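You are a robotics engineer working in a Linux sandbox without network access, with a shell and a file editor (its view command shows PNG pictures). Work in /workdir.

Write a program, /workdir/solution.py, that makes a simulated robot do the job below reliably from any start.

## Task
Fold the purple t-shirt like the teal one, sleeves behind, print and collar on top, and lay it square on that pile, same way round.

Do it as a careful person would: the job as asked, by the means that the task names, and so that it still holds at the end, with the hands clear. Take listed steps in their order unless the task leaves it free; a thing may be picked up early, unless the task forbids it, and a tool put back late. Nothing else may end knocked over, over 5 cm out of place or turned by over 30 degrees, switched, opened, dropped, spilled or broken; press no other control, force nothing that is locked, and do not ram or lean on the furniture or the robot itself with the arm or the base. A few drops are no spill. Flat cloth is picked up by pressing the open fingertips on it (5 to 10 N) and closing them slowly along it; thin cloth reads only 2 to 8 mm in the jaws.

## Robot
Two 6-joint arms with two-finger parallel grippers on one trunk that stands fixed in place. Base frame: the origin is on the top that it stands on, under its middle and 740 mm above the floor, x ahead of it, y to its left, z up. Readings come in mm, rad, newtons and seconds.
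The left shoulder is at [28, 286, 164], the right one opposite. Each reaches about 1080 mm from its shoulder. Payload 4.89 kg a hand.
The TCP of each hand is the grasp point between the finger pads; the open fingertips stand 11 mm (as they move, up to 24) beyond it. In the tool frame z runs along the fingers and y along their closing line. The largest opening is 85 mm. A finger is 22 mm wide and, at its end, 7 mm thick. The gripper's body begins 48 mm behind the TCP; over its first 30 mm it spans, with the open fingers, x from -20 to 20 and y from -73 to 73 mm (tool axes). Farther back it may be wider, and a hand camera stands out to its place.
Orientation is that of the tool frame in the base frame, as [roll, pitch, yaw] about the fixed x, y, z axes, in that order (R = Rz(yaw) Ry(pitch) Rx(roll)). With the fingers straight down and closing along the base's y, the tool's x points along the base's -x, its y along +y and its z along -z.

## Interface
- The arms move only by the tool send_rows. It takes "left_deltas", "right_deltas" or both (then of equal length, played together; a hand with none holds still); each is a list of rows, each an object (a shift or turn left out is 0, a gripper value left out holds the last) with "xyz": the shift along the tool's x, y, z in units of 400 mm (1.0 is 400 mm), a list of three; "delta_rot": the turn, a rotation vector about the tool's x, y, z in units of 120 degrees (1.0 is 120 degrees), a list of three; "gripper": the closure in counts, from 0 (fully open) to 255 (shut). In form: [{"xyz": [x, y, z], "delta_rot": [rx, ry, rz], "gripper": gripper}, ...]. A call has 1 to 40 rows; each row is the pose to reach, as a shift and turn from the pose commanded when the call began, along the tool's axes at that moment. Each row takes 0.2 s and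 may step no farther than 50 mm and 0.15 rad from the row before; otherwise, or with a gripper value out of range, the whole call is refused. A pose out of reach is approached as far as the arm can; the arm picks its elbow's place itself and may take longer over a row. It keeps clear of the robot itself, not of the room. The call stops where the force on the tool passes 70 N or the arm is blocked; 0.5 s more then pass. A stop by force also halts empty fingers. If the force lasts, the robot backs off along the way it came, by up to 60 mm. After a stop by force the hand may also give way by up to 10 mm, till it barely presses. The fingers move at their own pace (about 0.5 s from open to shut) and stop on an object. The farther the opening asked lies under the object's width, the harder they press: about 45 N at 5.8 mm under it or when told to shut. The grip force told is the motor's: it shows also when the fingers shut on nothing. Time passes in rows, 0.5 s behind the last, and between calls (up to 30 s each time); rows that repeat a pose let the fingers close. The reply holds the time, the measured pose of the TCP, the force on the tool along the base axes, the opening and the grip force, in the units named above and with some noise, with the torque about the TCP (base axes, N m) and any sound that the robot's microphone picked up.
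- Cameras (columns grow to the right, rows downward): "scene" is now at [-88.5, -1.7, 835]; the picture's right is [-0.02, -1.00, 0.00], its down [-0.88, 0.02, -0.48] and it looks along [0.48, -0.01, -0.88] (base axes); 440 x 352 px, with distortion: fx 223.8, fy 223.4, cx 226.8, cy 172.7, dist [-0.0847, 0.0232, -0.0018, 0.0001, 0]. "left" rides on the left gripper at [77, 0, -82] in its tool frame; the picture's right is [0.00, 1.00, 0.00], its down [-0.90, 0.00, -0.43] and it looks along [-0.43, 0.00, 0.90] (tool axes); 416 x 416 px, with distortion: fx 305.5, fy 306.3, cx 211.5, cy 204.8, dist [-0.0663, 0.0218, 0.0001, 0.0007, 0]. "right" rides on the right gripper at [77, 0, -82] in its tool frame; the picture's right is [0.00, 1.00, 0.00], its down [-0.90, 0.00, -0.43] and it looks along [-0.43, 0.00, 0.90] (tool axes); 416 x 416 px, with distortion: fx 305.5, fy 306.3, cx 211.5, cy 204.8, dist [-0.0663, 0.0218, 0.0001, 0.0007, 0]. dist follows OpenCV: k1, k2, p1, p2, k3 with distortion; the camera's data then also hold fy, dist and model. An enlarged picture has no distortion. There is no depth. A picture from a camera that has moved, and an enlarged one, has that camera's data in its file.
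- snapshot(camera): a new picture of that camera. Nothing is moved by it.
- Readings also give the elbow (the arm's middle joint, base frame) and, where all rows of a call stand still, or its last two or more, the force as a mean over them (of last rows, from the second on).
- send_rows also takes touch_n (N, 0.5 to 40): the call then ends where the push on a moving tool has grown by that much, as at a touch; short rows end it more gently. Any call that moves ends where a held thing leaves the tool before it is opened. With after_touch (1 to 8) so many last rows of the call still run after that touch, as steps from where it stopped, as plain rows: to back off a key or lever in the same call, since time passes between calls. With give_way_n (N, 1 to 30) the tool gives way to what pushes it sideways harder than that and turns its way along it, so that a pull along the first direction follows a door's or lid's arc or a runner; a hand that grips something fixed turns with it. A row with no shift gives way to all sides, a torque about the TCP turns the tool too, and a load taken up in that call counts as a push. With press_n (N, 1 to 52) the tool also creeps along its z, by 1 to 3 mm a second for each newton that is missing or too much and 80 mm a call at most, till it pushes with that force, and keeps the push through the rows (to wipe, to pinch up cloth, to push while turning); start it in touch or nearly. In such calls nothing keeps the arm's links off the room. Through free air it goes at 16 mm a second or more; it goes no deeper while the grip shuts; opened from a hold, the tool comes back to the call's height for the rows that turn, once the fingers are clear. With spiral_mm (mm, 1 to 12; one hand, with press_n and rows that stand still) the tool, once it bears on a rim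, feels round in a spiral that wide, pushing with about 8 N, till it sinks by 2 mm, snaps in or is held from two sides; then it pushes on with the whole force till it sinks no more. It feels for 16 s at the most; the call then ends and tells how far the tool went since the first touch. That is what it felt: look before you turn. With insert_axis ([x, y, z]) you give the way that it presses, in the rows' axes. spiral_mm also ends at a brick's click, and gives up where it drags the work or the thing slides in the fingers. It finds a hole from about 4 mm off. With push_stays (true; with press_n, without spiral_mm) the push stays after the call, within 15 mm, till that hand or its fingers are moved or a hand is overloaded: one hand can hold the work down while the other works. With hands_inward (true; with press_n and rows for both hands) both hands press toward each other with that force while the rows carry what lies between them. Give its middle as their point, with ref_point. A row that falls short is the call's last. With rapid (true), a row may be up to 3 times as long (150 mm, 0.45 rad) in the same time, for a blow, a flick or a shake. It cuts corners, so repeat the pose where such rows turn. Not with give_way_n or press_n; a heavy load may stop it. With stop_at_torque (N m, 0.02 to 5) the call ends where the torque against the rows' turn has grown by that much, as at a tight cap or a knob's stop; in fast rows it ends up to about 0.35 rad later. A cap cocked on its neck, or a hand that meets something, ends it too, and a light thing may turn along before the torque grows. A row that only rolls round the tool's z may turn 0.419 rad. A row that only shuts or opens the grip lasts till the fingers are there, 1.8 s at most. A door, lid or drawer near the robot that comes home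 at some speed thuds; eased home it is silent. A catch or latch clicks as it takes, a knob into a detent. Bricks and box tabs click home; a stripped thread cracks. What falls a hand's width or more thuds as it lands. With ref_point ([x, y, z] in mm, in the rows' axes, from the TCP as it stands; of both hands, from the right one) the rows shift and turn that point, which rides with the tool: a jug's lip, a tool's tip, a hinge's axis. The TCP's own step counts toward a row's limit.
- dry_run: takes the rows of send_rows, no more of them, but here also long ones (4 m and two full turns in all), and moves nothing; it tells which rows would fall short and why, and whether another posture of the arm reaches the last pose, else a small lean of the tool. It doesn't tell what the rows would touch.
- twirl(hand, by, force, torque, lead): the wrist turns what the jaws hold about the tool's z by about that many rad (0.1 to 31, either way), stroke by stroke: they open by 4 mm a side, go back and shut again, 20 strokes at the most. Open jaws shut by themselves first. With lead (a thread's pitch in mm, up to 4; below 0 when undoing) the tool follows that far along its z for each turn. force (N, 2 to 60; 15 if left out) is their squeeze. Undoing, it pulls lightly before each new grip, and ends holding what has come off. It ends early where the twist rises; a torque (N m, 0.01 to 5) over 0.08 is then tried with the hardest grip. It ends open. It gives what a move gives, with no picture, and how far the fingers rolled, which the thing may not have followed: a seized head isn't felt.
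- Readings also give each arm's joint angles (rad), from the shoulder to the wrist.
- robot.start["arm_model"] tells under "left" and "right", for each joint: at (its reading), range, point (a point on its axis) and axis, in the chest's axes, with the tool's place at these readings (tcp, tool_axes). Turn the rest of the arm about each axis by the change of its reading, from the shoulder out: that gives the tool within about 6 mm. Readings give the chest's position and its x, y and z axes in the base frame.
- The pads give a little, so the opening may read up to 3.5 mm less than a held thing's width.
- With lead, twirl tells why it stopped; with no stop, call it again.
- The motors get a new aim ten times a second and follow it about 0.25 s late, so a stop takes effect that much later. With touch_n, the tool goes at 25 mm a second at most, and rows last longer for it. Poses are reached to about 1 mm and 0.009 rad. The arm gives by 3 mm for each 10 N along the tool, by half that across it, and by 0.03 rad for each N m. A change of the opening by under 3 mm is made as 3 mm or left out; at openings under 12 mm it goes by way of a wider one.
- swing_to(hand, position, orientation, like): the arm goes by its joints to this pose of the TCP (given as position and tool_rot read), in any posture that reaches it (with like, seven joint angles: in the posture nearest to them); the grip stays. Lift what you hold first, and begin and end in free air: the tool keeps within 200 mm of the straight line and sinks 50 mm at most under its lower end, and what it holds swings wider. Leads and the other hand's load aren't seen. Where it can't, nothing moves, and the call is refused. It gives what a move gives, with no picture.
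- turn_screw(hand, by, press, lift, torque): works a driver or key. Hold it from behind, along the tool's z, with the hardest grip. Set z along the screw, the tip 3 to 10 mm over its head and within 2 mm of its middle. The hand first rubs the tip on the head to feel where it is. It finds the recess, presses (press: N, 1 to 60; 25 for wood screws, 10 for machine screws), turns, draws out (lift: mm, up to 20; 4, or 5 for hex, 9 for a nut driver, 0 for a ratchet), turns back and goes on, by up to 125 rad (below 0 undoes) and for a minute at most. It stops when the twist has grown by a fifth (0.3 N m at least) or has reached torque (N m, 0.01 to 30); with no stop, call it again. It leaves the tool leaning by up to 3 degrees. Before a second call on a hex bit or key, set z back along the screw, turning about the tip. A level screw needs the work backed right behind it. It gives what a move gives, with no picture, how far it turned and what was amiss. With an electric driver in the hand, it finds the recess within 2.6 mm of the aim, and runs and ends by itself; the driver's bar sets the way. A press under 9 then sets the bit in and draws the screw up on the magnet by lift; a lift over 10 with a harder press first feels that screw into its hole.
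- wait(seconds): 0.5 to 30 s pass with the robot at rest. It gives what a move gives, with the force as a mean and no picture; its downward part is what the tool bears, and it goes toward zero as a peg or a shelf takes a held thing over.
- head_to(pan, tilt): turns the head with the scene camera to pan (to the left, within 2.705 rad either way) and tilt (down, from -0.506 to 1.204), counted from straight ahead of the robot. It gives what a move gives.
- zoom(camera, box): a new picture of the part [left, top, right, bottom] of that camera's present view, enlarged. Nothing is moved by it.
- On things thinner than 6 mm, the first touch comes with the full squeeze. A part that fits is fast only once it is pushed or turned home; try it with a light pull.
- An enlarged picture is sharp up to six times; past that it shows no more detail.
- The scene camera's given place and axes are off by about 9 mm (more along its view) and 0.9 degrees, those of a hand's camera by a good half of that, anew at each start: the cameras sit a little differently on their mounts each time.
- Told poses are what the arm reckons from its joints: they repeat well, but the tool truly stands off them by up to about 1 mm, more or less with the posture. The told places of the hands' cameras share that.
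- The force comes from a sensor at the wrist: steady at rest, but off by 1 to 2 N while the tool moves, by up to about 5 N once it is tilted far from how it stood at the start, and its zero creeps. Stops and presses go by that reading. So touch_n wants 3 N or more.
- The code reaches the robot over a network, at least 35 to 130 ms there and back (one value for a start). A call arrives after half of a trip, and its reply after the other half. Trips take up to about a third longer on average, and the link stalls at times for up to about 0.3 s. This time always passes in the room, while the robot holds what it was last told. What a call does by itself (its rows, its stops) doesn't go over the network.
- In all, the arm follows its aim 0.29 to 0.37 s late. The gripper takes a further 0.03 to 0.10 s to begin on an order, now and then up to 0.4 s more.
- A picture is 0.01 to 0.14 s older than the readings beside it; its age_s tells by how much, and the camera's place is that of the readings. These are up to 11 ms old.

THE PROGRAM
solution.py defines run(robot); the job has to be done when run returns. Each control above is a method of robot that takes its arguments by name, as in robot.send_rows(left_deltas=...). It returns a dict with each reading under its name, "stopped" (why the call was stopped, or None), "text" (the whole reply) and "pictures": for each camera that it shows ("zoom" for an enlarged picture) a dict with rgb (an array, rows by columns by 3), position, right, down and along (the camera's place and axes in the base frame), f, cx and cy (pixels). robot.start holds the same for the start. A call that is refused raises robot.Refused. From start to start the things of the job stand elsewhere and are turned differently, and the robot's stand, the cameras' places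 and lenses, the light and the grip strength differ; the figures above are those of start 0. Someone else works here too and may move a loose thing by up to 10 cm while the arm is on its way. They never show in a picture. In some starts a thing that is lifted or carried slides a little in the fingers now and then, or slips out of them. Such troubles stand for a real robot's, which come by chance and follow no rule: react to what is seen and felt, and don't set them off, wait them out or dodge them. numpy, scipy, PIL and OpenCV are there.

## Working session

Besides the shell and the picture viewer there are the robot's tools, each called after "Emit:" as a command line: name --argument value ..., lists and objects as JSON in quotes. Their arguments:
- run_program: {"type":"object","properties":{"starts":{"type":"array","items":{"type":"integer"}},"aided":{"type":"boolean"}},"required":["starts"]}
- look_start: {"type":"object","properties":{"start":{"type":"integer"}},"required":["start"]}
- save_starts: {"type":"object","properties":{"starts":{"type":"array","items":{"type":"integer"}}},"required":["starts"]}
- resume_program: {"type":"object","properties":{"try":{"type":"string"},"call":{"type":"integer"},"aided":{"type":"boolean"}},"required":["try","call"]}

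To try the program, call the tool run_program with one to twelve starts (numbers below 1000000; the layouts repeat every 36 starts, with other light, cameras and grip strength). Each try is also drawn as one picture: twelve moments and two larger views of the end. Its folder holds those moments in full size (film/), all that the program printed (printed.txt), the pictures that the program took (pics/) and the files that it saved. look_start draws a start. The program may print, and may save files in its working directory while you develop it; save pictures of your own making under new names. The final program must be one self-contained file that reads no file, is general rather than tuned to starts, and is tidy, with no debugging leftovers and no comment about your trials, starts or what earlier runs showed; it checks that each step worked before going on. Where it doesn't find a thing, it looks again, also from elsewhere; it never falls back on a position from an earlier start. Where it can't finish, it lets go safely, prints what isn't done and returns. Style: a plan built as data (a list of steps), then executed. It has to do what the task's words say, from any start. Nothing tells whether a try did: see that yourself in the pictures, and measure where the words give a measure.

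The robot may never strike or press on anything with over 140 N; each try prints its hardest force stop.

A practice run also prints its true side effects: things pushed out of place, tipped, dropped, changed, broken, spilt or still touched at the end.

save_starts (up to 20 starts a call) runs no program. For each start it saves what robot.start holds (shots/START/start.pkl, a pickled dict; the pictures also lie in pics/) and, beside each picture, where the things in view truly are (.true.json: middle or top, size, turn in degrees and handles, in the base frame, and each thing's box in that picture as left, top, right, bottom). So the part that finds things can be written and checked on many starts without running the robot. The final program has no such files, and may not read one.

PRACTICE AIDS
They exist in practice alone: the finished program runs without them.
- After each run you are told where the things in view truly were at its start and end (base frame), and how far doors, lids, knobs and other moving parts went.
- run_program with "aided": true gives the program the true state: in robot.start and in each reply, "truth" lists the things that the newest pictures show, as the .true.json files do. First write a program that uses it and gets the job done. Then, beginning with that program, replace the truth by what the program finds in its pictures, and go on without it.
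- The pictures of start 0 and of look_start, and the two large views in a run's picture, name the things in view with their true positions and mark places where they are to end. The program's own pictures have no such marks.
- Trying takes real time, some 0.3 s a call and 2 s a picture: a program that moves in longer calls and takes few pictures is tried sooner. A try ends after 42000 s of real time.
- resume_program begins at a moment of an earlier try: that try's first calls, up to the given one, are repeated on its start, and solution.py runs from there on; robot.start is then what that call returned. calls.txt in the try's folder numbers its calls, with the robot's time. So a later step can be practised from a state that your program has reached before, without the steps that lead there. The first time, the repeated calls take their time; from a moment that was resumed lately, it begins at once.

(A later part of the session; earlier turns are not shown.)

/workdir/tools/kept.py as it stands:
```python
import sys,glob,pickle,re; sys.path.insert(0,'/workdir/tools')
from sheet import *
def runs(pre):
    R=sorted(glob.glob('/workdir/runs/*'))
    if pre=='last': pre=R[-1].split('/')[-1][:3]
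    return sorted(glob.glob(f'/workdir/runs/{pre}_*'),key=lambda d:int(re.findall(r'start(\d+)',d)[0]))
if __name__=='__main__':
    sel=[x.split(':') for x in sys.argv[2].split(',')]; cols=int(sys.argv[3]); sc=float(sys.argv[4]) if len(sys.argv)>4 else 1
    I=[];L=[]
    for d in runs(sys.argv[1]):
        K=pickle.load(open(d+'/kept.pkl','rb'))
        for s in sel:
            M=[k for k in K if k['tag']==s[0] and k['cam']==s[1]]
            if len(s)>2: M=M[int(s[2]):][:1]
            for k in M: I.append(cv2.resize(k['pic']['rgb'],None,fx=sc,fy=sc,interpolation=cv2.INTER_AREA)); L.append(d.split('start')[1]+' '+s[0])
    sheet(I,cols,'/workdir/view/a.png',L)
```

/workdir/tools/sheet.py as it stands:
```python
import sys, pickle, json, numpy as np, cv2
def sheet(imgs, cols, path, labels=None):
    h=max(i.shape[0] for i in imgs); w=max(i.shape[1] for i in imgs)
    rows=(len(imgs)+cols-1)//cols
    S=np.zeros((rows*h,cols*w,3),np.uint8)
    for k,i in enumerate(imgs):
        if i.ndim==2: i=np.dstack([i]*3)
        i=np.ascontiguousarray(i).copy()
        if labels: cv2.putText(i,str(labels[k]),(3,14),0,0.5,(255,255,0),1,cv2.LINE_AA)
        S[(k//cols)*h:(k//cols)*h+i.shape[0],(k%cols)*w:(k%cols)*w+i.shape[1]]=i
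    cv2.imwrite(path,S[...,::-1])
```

Emit:
run_program --starts '[0,8,22,24,25,20,14,23,4,9,10,11]' --aided true

```text
start 0: the program ran to its end; ended at 154 s after 84 calls; force stops 0; side effects: none; picture: runs/010_start0/film.png
truly, at the start (base frame, mm): purple t-shirt middle [348.0, -59.0, 24.0], its own corners (two of the hem, then the upper outer ends) [[372.0, -40.0, 1.0], [347.0, -38.0, 1.0], [313.0, -101.0, 1.0], [328.0, 21.0, 7.0]], the middle of its top edge [373.0, -114.0, 10.0], 23% lying open; folded teal t-shirt middle [256.0, 260.0, 31.0], turned 77.0 degrees; folded yellow t-shirt middle [257.0, 259.0, 10.0], turned 75.0 degrees
truly, at the end (base frame, mm): purple t-shirt middle [287.0, 257.0, 58.0], its own corners (two of the hem, then the upper outer ends) [[199.0, 205.0, 43.0], [228.0, 355.0, 43.0], [288.0, 248.0, 60.0], [257.0, 232.0, 52.0]], the middle of its top edge [193.0, 283.0, 45.0], 26% lying open; folded teal t-shirt middle [256.0, 260.0, 31.0], turned 77.0 degrees
pinch first [(3.6, 25.8)]
tips [  60.    7. -459.] [ -16.   41. -463.] 1.15
tips [  29.  -45. -460.] [  42.   36. -463.] -0.16
D 448.227667476908 w 2.4
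pinch hem [(2.7, 26.4), (3.3, 25.9)]
pinch sleeve [(2.7, 26.5)]
pinch sleeve [(2.7, 25.8)]
pinch hemup [(3.3, 27.6), (3.9, 27.3)]
pinch carry [(7.5, 32.6), (4.5, 35.0)]

start 8: the program ran to its end; ended at 105 s after 84 calls; force stops 0; side effects: none; picture: runs/010_start8/film.png
truly, at the start (base frame, mm): purple t-shirt middle [359.0, -54.0, 24.0], its own corners (two of the hem, then the upper outer ends) [[388.0, -47.0, 1.0], [366.0, -35.0, 1.0], [310.0, -78.0, 1.0], [373.0, 27.0, 7.0]], the middle of its top edge [359.0, -115.0, 10.0], 23% lying open; folded teal t-shirt middle [283.0, 285.0, 31.0], turned 70.0 degrees
truly, at the end (base frame, mm): purple t-shirt middle [453.0, -76.0, 8.0], its own corners (two of the hem, then the upper outer ends) [[271.0, -232.0, 2.0], [272.0, 83.0, 5.0], [478.0, -49.0, 17.0], [541.0, -222.0, 39.0]], the middle of its top edge [450.0, -39.0, 6.0], 59% lying open; folded teal t-shirt middle [283.0, 285.0, 31.0], turned 70.0 degrees; folded yellow t-shirt middle [284.0, 278.0, 10.0], turned 67.0 degrees
pinch first [(4.0, 26.4)]
tips [  68.   95. -465.] [  -8.   13. -470.] 2.39
tips [ -26.  -85. -476.] [  31.   11. -472.] -0.54
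D 454.7800055597948 w 3.5
SHORT left 40.8 [480. 330. 300.] [502.9, 287.1, 235.1] None
SHORT right 40.8 [ 480. -450.  300.] [503.1, -396.3, 224.9] None
SHORT left 41.8 [275.  69.  28.] [489.4, 274.2, 225.8] None
SHORT right 41.8 [ 274. -227.   28.] [502.0, -397.0, 224.8] None
pinch hem [(0.0, 215.8), (0.0, 213.2)]
SHORT left 45.2 [575. 113. 470.] [479.7, 263.2, 214.5] None
SHORT right 45.2 [ 575. -183.  470.] [499.9, -394.6, 213.2] None
SHORT left 46.2 [195. 113.  30.] [487.7, 253.6, 226.4] None
SHORT right 46.2 [ 195. -183.   30.] [499.7, -394.6, 214.0] None
SHORT right 52.6 [195. -83.  34.] [485.5, -383.2, 218.2] None
SHORT left 56.3 [480. 330. 300.] [247.4, 119.9, 155.5] None
SHORT right 57.3 [409. -35. 494.] [484.1, -445.1, 307.2] None
SHORT left 58.3 [480. 330. 300.] [269.8, 141.2, 169.2] None
pinch sleeve [(2.5, 26.4)]
SHORT right 77.4 [ 511. -192.   28.] [482.5, -446.3, 306.0] None
pinch sleeve [(0.0, 294.0)]
SHORT right 81.0 [ 515. -119.   40.] [481.3, -440.6, 305.2] None
SHORT right 83.3 [ 482. -426.  395.] [480.7, -431.8, 365.2] None
SHORT right 84.2 [ 480. -450.  300.] [480.7, -433.2, 364.0] None
SHORT left 85.8 [201.  32.  32.] [455.6, 303.3, 278.8] None
SHORT right 85.8 [ 193. -104.   32.] [478.6, -432.7, 363.0] None
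pinch hemup [(0.0, 273.1), (0.0, 356.1)]
SHORT left 89.0 [554.  10.  46.] [462.1, 281.5, 325.1] None
SHORT right 89.0 [ 545. -126.   46.] [477.5, -427.2, 385.8] None
SHORT left 92.6 [480. 330. 300.] [477.5, 286.0, 394.8] None
SHORT right 92.6 [ 480. -450.  300.] [492.2, -428.9, 465.5] None
SHORT right 93.6 [520. -35. 344.] [492.2, -428.9, 465.5] None
SHORT left 94.5 [480. 330. 300.] [477.3, 290.3, 385.2] None
SHORT right 94.5 [ 480. -450.  300.] [491.0, -429.9, 464.6] None
SHORT left 96.0 [401.  18.  36.] [471.0, 265.3, 358.5] None
SHORT right 96.0 [ 392. -114.   36.] [489.9, -429.8, 462.1] None
pinch carry [(0.0, 352.4), (0.0, 455.6)]
SHORT left 99.0 [536.   9. 310.] [468.0, 240.7, 335.9] None
SHORT right 99.0 [ 528. -123.  310.] [488.6, -427.2, 454.6] None
SHORT left 101.5 [400. 313.  78.] [458.3, 246.5, 334.9] None
SHORT right 101.5 [354. 189.  78.] [486.9, -425.7, 453.4] None
SHORT left 104.9 [600. 330. 300.] [473.1, 255.1, 411.9] None
SHORT right 104.9 [ 480. -450.  300.] [486.1, -427.2, 540.5] None

start 22: the program ran to its end; ended at 167 s after 80 calls; force stops 0; side effects: none; picture: runs/010_start22/film.png
truly, at the start (base frame, mm): purple t-shirt middle [340.0, -122.0, 24.0], its own corners (two of the hem, then the upper outer ends) [[371.0, -122.0, 1.0], [352.0, -105.0, 1.0], [287.0, -132.0, 1.0], [376.0, -47.0, 7.0]], the middle of its top edge [325.0, -181.0, 10.0], 23% lying open; folded teal t-shirt middle [285.0, 262.0, 31.0], turned 77.0 degrees; folded yellow t-shirt middle [287.0, 261.0, 10.0], turned 75.0 degrees
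truly, at the end (base frame, mm): purple t-shirt middle [323.0, 271.0, 51.0], its own corners (two of the hem, then the upper outer ends) [[224.0, 179.0, 19.0], [309.0, 355.0, 31.0], [304.0, 428.0, 1.0], [284.0, 250.0, 47.0]], the middle of its top edge [235.0, 296.0, 67.0], 31% lying open; folded teal t-shirt middle [284.0, 263.0, 31.0], turned 78.0 degrees; folded yellow t-shirt middle [286.0, 264.0, 10.0], turned 76.0 degrees
pinch first [(3.6, 26.7)]
tips [  75.  -18. -438.] [  30.   55. -448.] 0.55
D 435.79698984121376 w 2.4
pinch hem [(8.8, 27.4), (3.6, 26.3)]
pinch sleeve [(4.8, 28.1)]
pinch sleeve [(3.6, 27.0)]
pinch hemup [(4.1, 27.3), (3.6, 27.7)]
pinch carry [(6.0, 29.3), (4.1, 35.4)]

start 24: the program ran to its end; ended at 147 s after 84 calls; force stops 0; side effects: none; picture: runs/010_start24/film.png
truly, at the start (base frame, mm): purple t-shirt middle [387.0, -93.0, 24.0], its own corners (two of the hem, then the upper outer ends) [[416.0, -81.0, 1.0], [392.0, -72.0, 1.0], [342.0, -122.0, 1.0], [392.0, -10.0, 7.0]], the middle of its top edge [395.0, -153.0, 10.0], 23% lying open; folded teal t-shirt middle [307.0, 328.0, 31.0], turned 100.0 degrees; folded yellow t-shirt middle [307.0, 319.0, 10.0], turned 97.0 degrees
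truly, at the end (base frame, mm): purple t-shirt middle [336.0, 345.0, 49.0], its own corners (two of the hem, then the upper outer ends) [[347.0, 239.0, 20.0], [322.0, 425.0, 35.0], [216.0, 452.0, 22.0], [305.0, 294.0, 42.0]], the middle of its top edge [215.0, 321.0, 47.0], 36% lying open; folded teal t-shirt middle [307.0, 328.0, 31.0], turned 99.0 degrees; folded yellow t-shirt middle [307.0, 319.0, 10.0], turned 97.0 degrees
pinch first [(4.0, 26.2)]
tips [  62.    3. -460.] [  -5.   44. -465.] 1.02
tips [  19.  -47. -463.] [  49.   24. -467.] -0.4
D 452.1664428181315 w 2.9
pinch hem [(2.5, 25.9), (3.6, 25.7)]
pinch sleeve [(4.8, 27.6)]
pinch sleeve [(4.0, 26.4)]
pinch hemup [(1.5, 27.6), (2.1, 27.6)]
pinch carry [(6.5, 29.5), (8.0, 30.7)]

start 25: the program ran to its end; ended at 193 s after 94 calls; force stops 0; side effects: none; picture: runs/010_start25/film.png
truly, at the start (base frame, mm): purple t-shirt middle [420.0, -76.0, 24.0], its own corners (two of the hem, then the upper outer ends) [[444.0, -57.0, 1.0], [419.0, -55.0, 1.0], [384.0, -117.0, 1.0], [401.0, 5.0, 7.0]], the middle of its top edge [444.0, -131.0, 10.0], 24% lying open; folded teal t-shirt middle [299.0, 276.0, 31.0], turned 82.0 degrees; folded yellow t-shirt middle [301.0, 279.0, 10.0], turned 80.0 degrees
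truly, at the end (base frame, mm): purple t-shirt middle [326.0, 268.0, 57.0], its own corners (two of the hem, then the upper outer ends) [[258.0, 160.0, 7.0], [246.0, 335.0, 47.0], [287.0, 280.0, 56.0], [308.0, 243.0, 52.0]], the middle of its top edge [214.0, 288.0, 43.0], 27% lying open; folded teal t-shirt middle [299.0, 276.0, 31.0], turned 82.0 degrees; folded yellow t-shirt middle [301.0, 279.0, 10.0], turned 80.0 degrees
pinch first [(4.0, 25.7)]
tips [  77.   27. -470.] [ -25.   41. -469.] 1.43
tips [  69.  -17. -476.] [ -17.   31. -472.] 1.06
D 455.1866854820847 w 3.1
pinch hem [(3.1, 26.4), (2.7, 25.7)]
pinch sleeve [(3.6, 26.2)]
pinch sleeve [(4.4, 26.6)]
pinch corner [(2.3, 26.1)]
pinch corner [(0.0, 26.0)]
pinch hemup [(7.1, 28.6), (4.4, 26.8)]
pinch carry [(8.4, 33.3), (8.8, 32.5)]

start 20: the program ran to its end; ended at 190 s after 90 calls; force stops 0; side effects: none; picture: runs/010_start20/film.png
truly, at the start (base frame, mm): purple t-shirt middle [369.0, -79.0, 24.0], its own corners (two of the hem, then the upper outer ends) [[398.0, -67.0, 1.0], [374.0, -58.0, 1.0], [324.0, -109.0, 1.0], [373.0, 4.0, 7.0]], the middle of its top edge [378.0, -139.0, 10.0], 23% lying open; folded teal t-shirt middle [421.0, 305.0, 31.0], turned 89.0 degrees; folded yellow t-shirt middle [423.0, 304.0, 10.0], turned 86.0 degrees
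truly, at the end (base frame, mm): purple t-shirt middle [412.0, 241.0, 54.0], its own corners (two of the hem, then the upper outer ends) [[378.0, 170.0, 2.0], [469.0, 201.0, 26.0], [298.0, 161.0, 1.0], [428.0, 239.0, 64.0]], the middle of its top edge [402.0, 276.0, 51.0], 24% lying open; folded teal t-shirt middle [421.0, 305.0, 31.0], turned 89.0 degrees; folded yellow t-shirt middle [423.0, 304.0, 10.0], turned 86.0 degrees
pinch first [(4.4, 26.5)]
tips [  40.  -33. -445.] [  34.   58. -453.] 0.07
D 439.913740587345 w 2.3
pinch hem [(3.6, 28.5), (3.1, 26.5)]
pinch sleeve [(3.6, 26.4)]
pinch sleeve [(3.9, 26.4)]
pinch corner [(6.5, 27.3)]
pinch corner [(6.5, 27.2)]
pinch hemup [(4.7, 30.1), (8.1, 30.3)]
pinch carry [(1.3, 30.8), (6.5, 30.3)]

start 14: the program ran to its end; ended at 184 s after 90 calls; force stops 0; side effects: none; picture: runs/010_start14/film.png
truly, at the start (base frame, mm): purple t-shirt middle [430.0, -115.0, 24.0], its own corners (two of the hem, then the upper outer ends) [[459.0, -103.0, 1.0], [435.0, -94.0, 1.0], [385.0, -144.0, 1.0], [436.0, -32.0, 7.0]], the middle of its top edge [438.0, -175.0, 10.0], 23% lying open; folded teal t-shirt middle [314.0, 315.0, 31.0], turned 70.0 degrees; folded yellow t-shirt middle [316.0, 308.0, 10.0], turned 68.0 degrees
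truly, at the end (base frame, mm): purple t-shirt middle [337.0, 310.0, 53.0], its own corners (two of the hem, then the upper outer ends) [[236.0, 241.0, 19.0], [390.0, 358.0, 51.0], [413.0, 465.0, 5.0], [296.0, 283.0, 63.0]], the middle of its top edge [272.0, 359.0, 64.0], 28% lying open; folded teal t-shirt middle [314.0, 315.0, 31.0], turned 70.0 degrees; folded yellow t-shirt middle [316.0, 308.0, 10.0], turned 68.0 degrees
pinch first [(3.2, 25.5)]
tips [  44.  -33. -455.] [  14.   36. -461.] 0.41
D 444.7646705917366 w 2.4
pinch hem [(4.3, 28.9), (3.6, 25.9)]
pinch sleeve [(3.6, 26.4)]
pinch sleeve [(3.2, 26.2)]
pinch corner [(3.2, 26.6)]
pinch corner [(3.6, 27.9)]
pinch hemup [(6.4, 30.7), (4.8, 28.3)]
pinch carry [(1.3, 30.8), (4.8, 32.6)]

start 23: the program ran to its end; ended at 201 s after 94 calls; force stops 0; side effects: none; picture: runs/010_start23/film.png
truly, at the start (base frame, mm): purple t-shirt middle [366.0, -104.0, 24.0], its own corners (two of the hem, then the upper outer ends) [[395.0, -94.0, 1.0], [372.0, -84.0, 1.0], [320.0, -132.0, 1.0], [374.0, -22.0, 7.0]], the middle of its top edge [372.0, -165.0, 10.0], 24% lying open; folded teal t-shirt middle [273.0, 276.0, 31.0], turned 104.0 degrees; folded yellow t-shirt middle [274.0, 267.0, 10.0], turned 101.0 degrees
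truly, at the end (base frame, mm): purple t-shirt middle [297.0, 264.0, 54.0], its own corners (two of the hem, then the upper outer ends) [[224.0, 209.0, 44.0], [196.0, 351.0, 57.0], [312.0, 340.0, 51.0], [272.0, 157.0, 1.0]], the middle of its top edge [196.0, 241.0, 58.0], 29% lying open; folded teal t-shirt middle [273.0, 276.0, 31.0], turned 104.0 degrees; folded yellow t-shirt middle [274.0, 267.0, 10.0], turned 101.0 degrees
pinch first [(3.5, 26.3)]
tips [ -38.   75. -474.] [   8.  -34. -470.] -2.74
tips [ -97.  -13. -477.] [  14.   -1. -473.] -1.46
D 455.21864897233417 w 3.5
pinch hem [(1.9, 26.3), (3.5, 27.0)]
pinch sleeve [(2.7, 27.6)]
pinch sleeve [(3.2, 26.3)]
pinch corner [(2.4, 26.4)]
pinch corner [(3.5, 26.9)]
pinch hemup [(5.1, 27.9), (6.8, 30.7)]
pinch carry [(8.1, 31.6), (3.5, 33.0)]

start 4: the program ran to its end; ended at 177 s after 90 calls; force stops 0; side effects: none; picture: runs/010_start4/film.png
truly, at the start (base frame, mm): purple t-shirt middle [370.0, -100.0, 24.0], its own corners (two of the hem, then the upper outer ends) [[397.0, -85.0, 1.0], [373.0, -79.0, 1.0], [329.0, -134.0, 1.0], [365.0, -17.0, 7.0]], the middle of its top edge [386.0, -158.0, 10.0], 24% lying open; folded teal t-shirt middle [259.0, 283.0, 31.0], turned 76.0 degrees
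truly, at the end (base frame, mm): purple t-shirt middle [252.0, 311.0, 59.0], its own corners (two of the hem, then the upper outer ends) [[193.0, 214.0, 44.0], [209.0, 387.0, 44.0], [174.0, 409.0, 1.0], [263.0, 297.0, 63.0]], the middle of its top edge [208.0, 304.0, 51.0], 23% lying open; folded teal t-shirt middle [259.0, 283.0, 31.0], turned 76.0 degrees; folded yellow t-shirt middle [261.0, 281.0, 10.0], turned 73.0 degrees
pinch first [(4.0, 26.1)]
tips [  27.  -36. -441.] [  70.   38. -448.] -0.53
D 436.32061503030303 w 2.4
pinch hem [(5.9, 27.1), (3.5, 26.2)]
pinch sleeve [(4.4, 27.5)]
pinch sleeve [(3.3, 26.7)]
pinch corner [(2.4, 30.1)]
pinch corner [(2.4, 28.4)]
pinch hemup [(4.4, 27.4), (7.3, 29.6)]
pinch carry [(6.4, 32.1), (7.9, 32.6)]
SHORT left 170.0 [372. 323.  78.] [186.5, 369.2, 272.1] None
SHORT right 170.0 [340. 195.  78.] [162.3, 241.0, 278.9] None

start 9: the program ran to its end; ended at 192 s after 94 calls; force stops 0; side effects: none; picture: runs/010_start9/film.png
truly, at the start (base frame, mm): purple t-shirt middle [410.0, -144.0, 24.0], its own corners (two of the hem, then the upper outer ends) [[438.0, -132.0, 1.0], [414.0, -124.0, 1.0], [365.0, -175.0, 1.0], [412.0, -61.0, 7.0]], the middle of its top edge [420.0, -204.0, 10.0], 23% lying open
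truly, at the end (base frame, mm): purple t-shirt middle [272.0, 264.0, 47.0], its own corners (two of the hem, then the upper outer ends) [[192.0, 143.0, 8.0], [263.0, 343.0, 16.0], [229.0, 444.0, 11.0], [248.0, 257.0, 47.0]], the middle of its top edge [187.0, 245.0, 46.0], 36% lying open
pinch first [(3.2, 26.1)]
tips [  65.   37. -455.] [  -8.   26. -463.] 1.72
tips [   2.  -53. -459.] [  54.   10. -463.] -0.69
D 447.4489819517537 w 2.4
pinch hem [(2.8, 27.0), (3.2, 26.3)]
pinch sleeve [(4.8, 26.2)]
pinch sleeve [(3.2, 26.7)]
SHORT left 105.3 [203. 119.  28.] [202.8, 119.1, 55.7] None
pinch corner [(30.0, 53.6)]
SHORT right 117.1 [ 224. -161.   28.] [223.3, -161.7, 51.2] None
pinch corner [(30.4, 51.3)]
pinch hemup [(2.8, 27.7), (4.1, 27.3)]
pinch carry [(4.3, 28.7), (8.4, 32.4)]

start 10: the program ran to its end; ended at 188 s after 94 calls; force stops 0; side effects: none; picture: runs/010_start10/film.png
truly, at the start (base frame, mm): purple t-shirt middle [338.0, -99.0, 24.0], its own corners (two of the hem, then the upper outer ends) [[369.0, -98.0, 1.0], [349.0, -82.0, 1.0], [286.0, -113.0, 1.0], [370.0, -23.0, 7.0]], the middle of its top edge [327.0, -159.0, 10.0], 23% lying open; folded teal t-shirt middle [286.0, 277.0, 31.0], turned 112.0 degrees; folded yellow t-shirt middle [288.0, 273.0, 10.0], turned 109.0 degrees
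truly, at the end (base frame, mm): purple t-shirt middle [320.0, 287.0, 55.0], its own corners (two of the hem, then the upper outer ends) [[343.0, 166.0, 11.0], [265.0, 369.0, 30.0], [240.0, 360.0, 51.0], [306.0, 267.0, 59.0]], the middle of its top edge [221.0, 222.0, 43.0], 31% lying open; folded teal t-shirt middle [286.0, 277.0, 31.0], turned 112.0 degrees; folded yellow t-shirt middle [288.0, 273.0, 10.0], turned 109.0 degrees
pinch first [(3.6, 26.2)]
tips [ -15.  109. -476.] [   3.  -31. -476.] -3.01
tips [ -91.  -33. -484.] [  26.  -12. -478.] -1.39
D 460.80820567669775 w 2.8
pinch hem [(3.6, 26.0), (3.2, 26.0)]
pinch sleeve [(3.6, 27.3)]
pinch sleeve [(2.8, 28.3)]
SHORT left 109.6 [197. 113.  28.] [195.5, 114.0, 45.0] None
pinch corner [(29.6, 42.9)]
SHORT right 120.5 [ 219. -162.   28.] [218.8, -163.0, 62.2] None
pinch corner [(29.6, 62.1)]
pinch hemup [(2.4, 27.3), (3.6, 27.3)]
pinch carry [(7.6, 31.1), (7.6, 32.1)]

start 11: the program ran to its end; ended at 156 s after 90 calls; force stops 0; side effects: purple tee is still touched; picture: runs/010_start11/film.png
truly, at the start (base frame, mm): purple t-shirt middle [295.0, -89.0, 24.0], its own corners (two of the hem, then the upper outer ends) [[325.0, -85.0, 1.0], [304.0, -71.0, 1.0], [244.0, -108.0, 1.0], [318.0, -10.0, 7.0]], the middle of its top edge [289.0, -150.0, 10.0], 24% lying open; folded teal t-shirt middle [265.0, 300.0, 31.0], turned 70.0 degrees; folded yellow t-shirt middle [267.0, 293.0, 10.0], turned 67.0 degrees
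truly, at the end (base frame, mm): purple t-shirt middle [243.0, 334.0, 56.0], its own corners (two of the hem, then the upper outer ends) [[233.0, 185.0, 4.0], [266.0, 363.0, 49.0], [154.0, 431.0, 18.0], [227.0, 228.0, 50.0]], the middle of its top edge [259.0, 317.0, 43.0], 24% lying open; folded teal t-shirt middle [265.0, 300.0, 31.0], turned 70.0 degrees; folded yellow t-shirt middle [267.0, 293.0, 10.0], turned 67.0 degrees
pinch first [(3.1, 25.8)]
tips [  32.  -41. -439.] [  65.   48. -447.] -0.36
D 435.55887837696145 w 2.3
pinch hem [(3.6, 27.7), (3.1, 25.9)]
pinch sleeve [(3.6, 27.1)]
pinch sleeve [(2.7, 26.6)]
SHORT left 89.0 [187. 105.  28.] [186.6, 105.7, 55.3] None
pinch corner [(30.4, 55.3)]
SHORT right 100.1 [ 205. -156.   28.] [204.1, -157.1, 55.9] None
pinch corner [(30.0, 56.0)]
pinch hemup [(2.3, 28.0), (3.6, 27.3)]
pinch carry [(4.4, 32.9), (6.3, 28.8)]
SHORT left 149.6 [382. 328.  78.] [207.6, 390.8, 279.3] None
SHORT right 149.6 [336. 204.  78.] [171.9, 263.5, 290.4] None
```

```bash
cd /workdir; python3 tools/kept.py last laid:zscene,hemhang:zscene,flat:zscene 6 0.7
```

```text
(no output)
```

View /workdir/view/a.png

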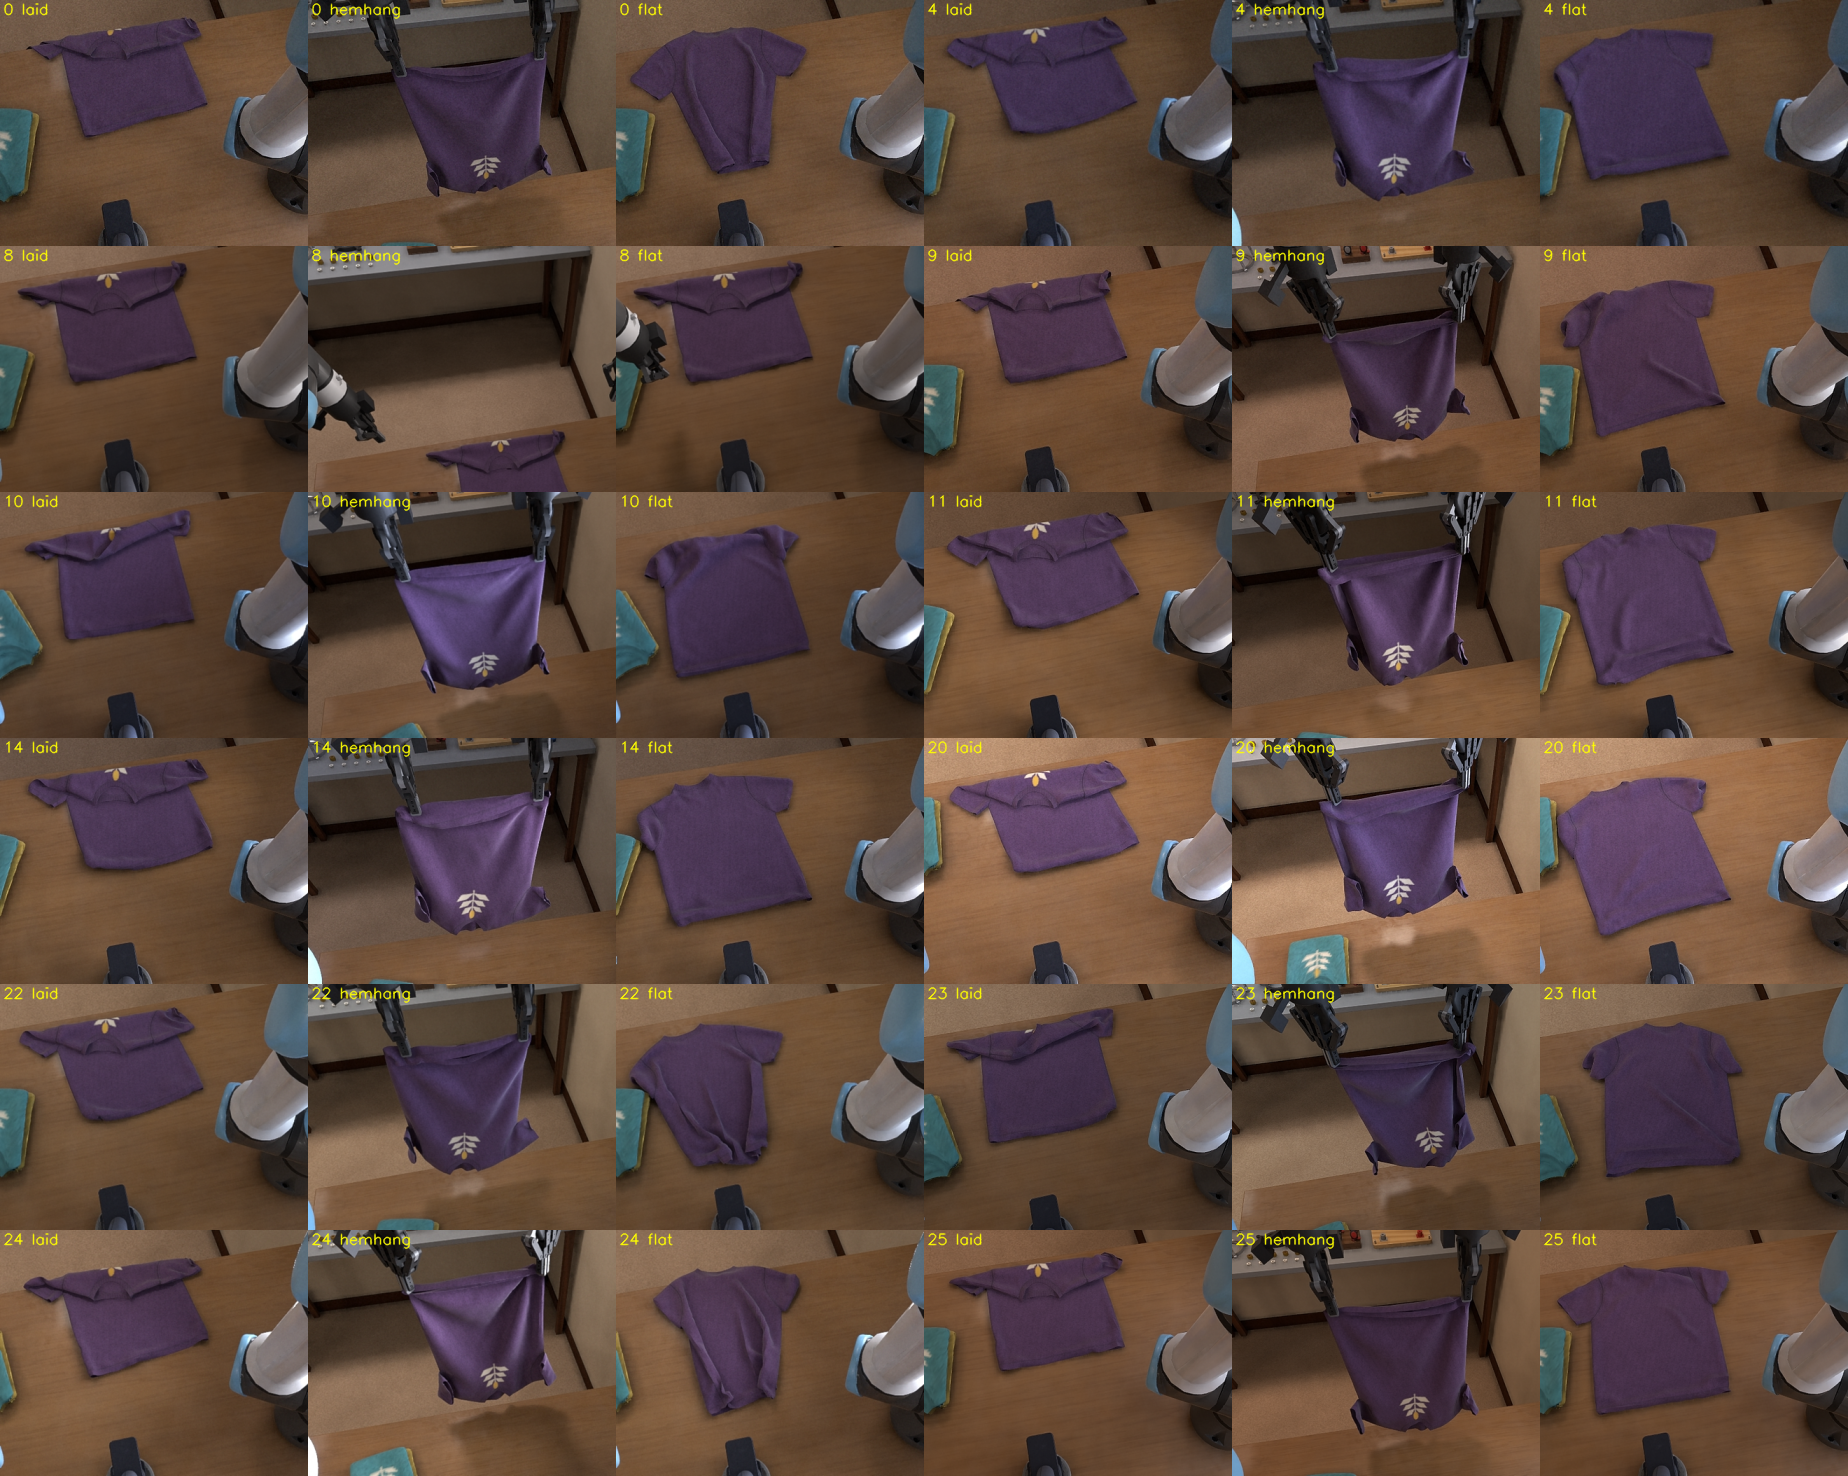

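```bash
cd /workdir; python3 tools/kept.py 010 sleeve:zscene:1,packet:zscene,carry:zscene,end:zscene 8 0.55; grep -v TRUE runs/010_start8/log.txt | sed -n 12,22p | cut -c1-330;  grep -A1 'rows' runs/010_start9/log.txt | grep "^     \[" | cut -c1-300 | head
```

```text
rows 24 t 40.8 real 454 stop None l [502.9, 287.1, 235.1] F[-0.4, -0.5, 0.5] w49.5 g0.1 r [503.1, -396.3, 224.9] F[-0.2, 0.7, -0.1] w50.8 g0.1
rows 19 t 41.8 real 456 stop None l [489.4, 274.2, 225.8] F[0.0, 0.0, 0.3] w35.5 g0.0 r [502.0, -397.0, 224.8] F[-0.1, 1.0, 0.0] w36.8 g0.0
rows 6 t 44.3 real 459 stop None l [489.1, 272.2, 215.8] F[-1.2, 0.2, 0.9] w0.0 g19.8 r [500.7, -395.0, 213.2] F[-0.9, 0.2, 0.3] w0.0 g19.3
rows 27 t 45.2 real 460 stop None l [479.7, 263.2, 214.5] F[-0.6, 0.2, -0.2] w0.0 g19.5 r [499.9, -394.6, 213.2] F[-0.3, 0.7, 0.3] w0.0 g18.9
rows 32 t 46.2 real 463 stop None l [487.7, 253.6, 226.4] F[-1.5, 0.5, 0.2] w0.0 g19.4 r [499.7, -394.6, 214.0] F[-0.1, 0.7, 0.4] w0.0 g19.5
rows 12 t 49.4 real 467 stop None l [195.3, 13.0, 32.8] F[0.2, 0.4, 0.4] w0.0 g19.6
rows 1 t 50.5 real 468 stop None l [195.6, 13.8, 32.5] F[-0.2, 0.7, 1.2] w30.0 g0.1
rows 3 t 51.8 real 470 stop None l [195.4, 73.5, 122.4] F[-0.1, -0.2, -0.7] w30.0 g0.2
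rows 13 t 52.6 real 471 stop None r [485.5, -383.2, 218.2] F[-0.5, 0.4, 0.3] w0.0 g19.2
rows 1 t 53.9 real 471 stop None r [485.5, -383.3, 218.1] F[-0.3, 0.3, 0.1] w30.0 g0.2
rows 3 t 55.2 real 472 stop None r [485.3, -444.4, 307.2] F[-0.5, 0.7, 0.1] w30.0 g0.1
```

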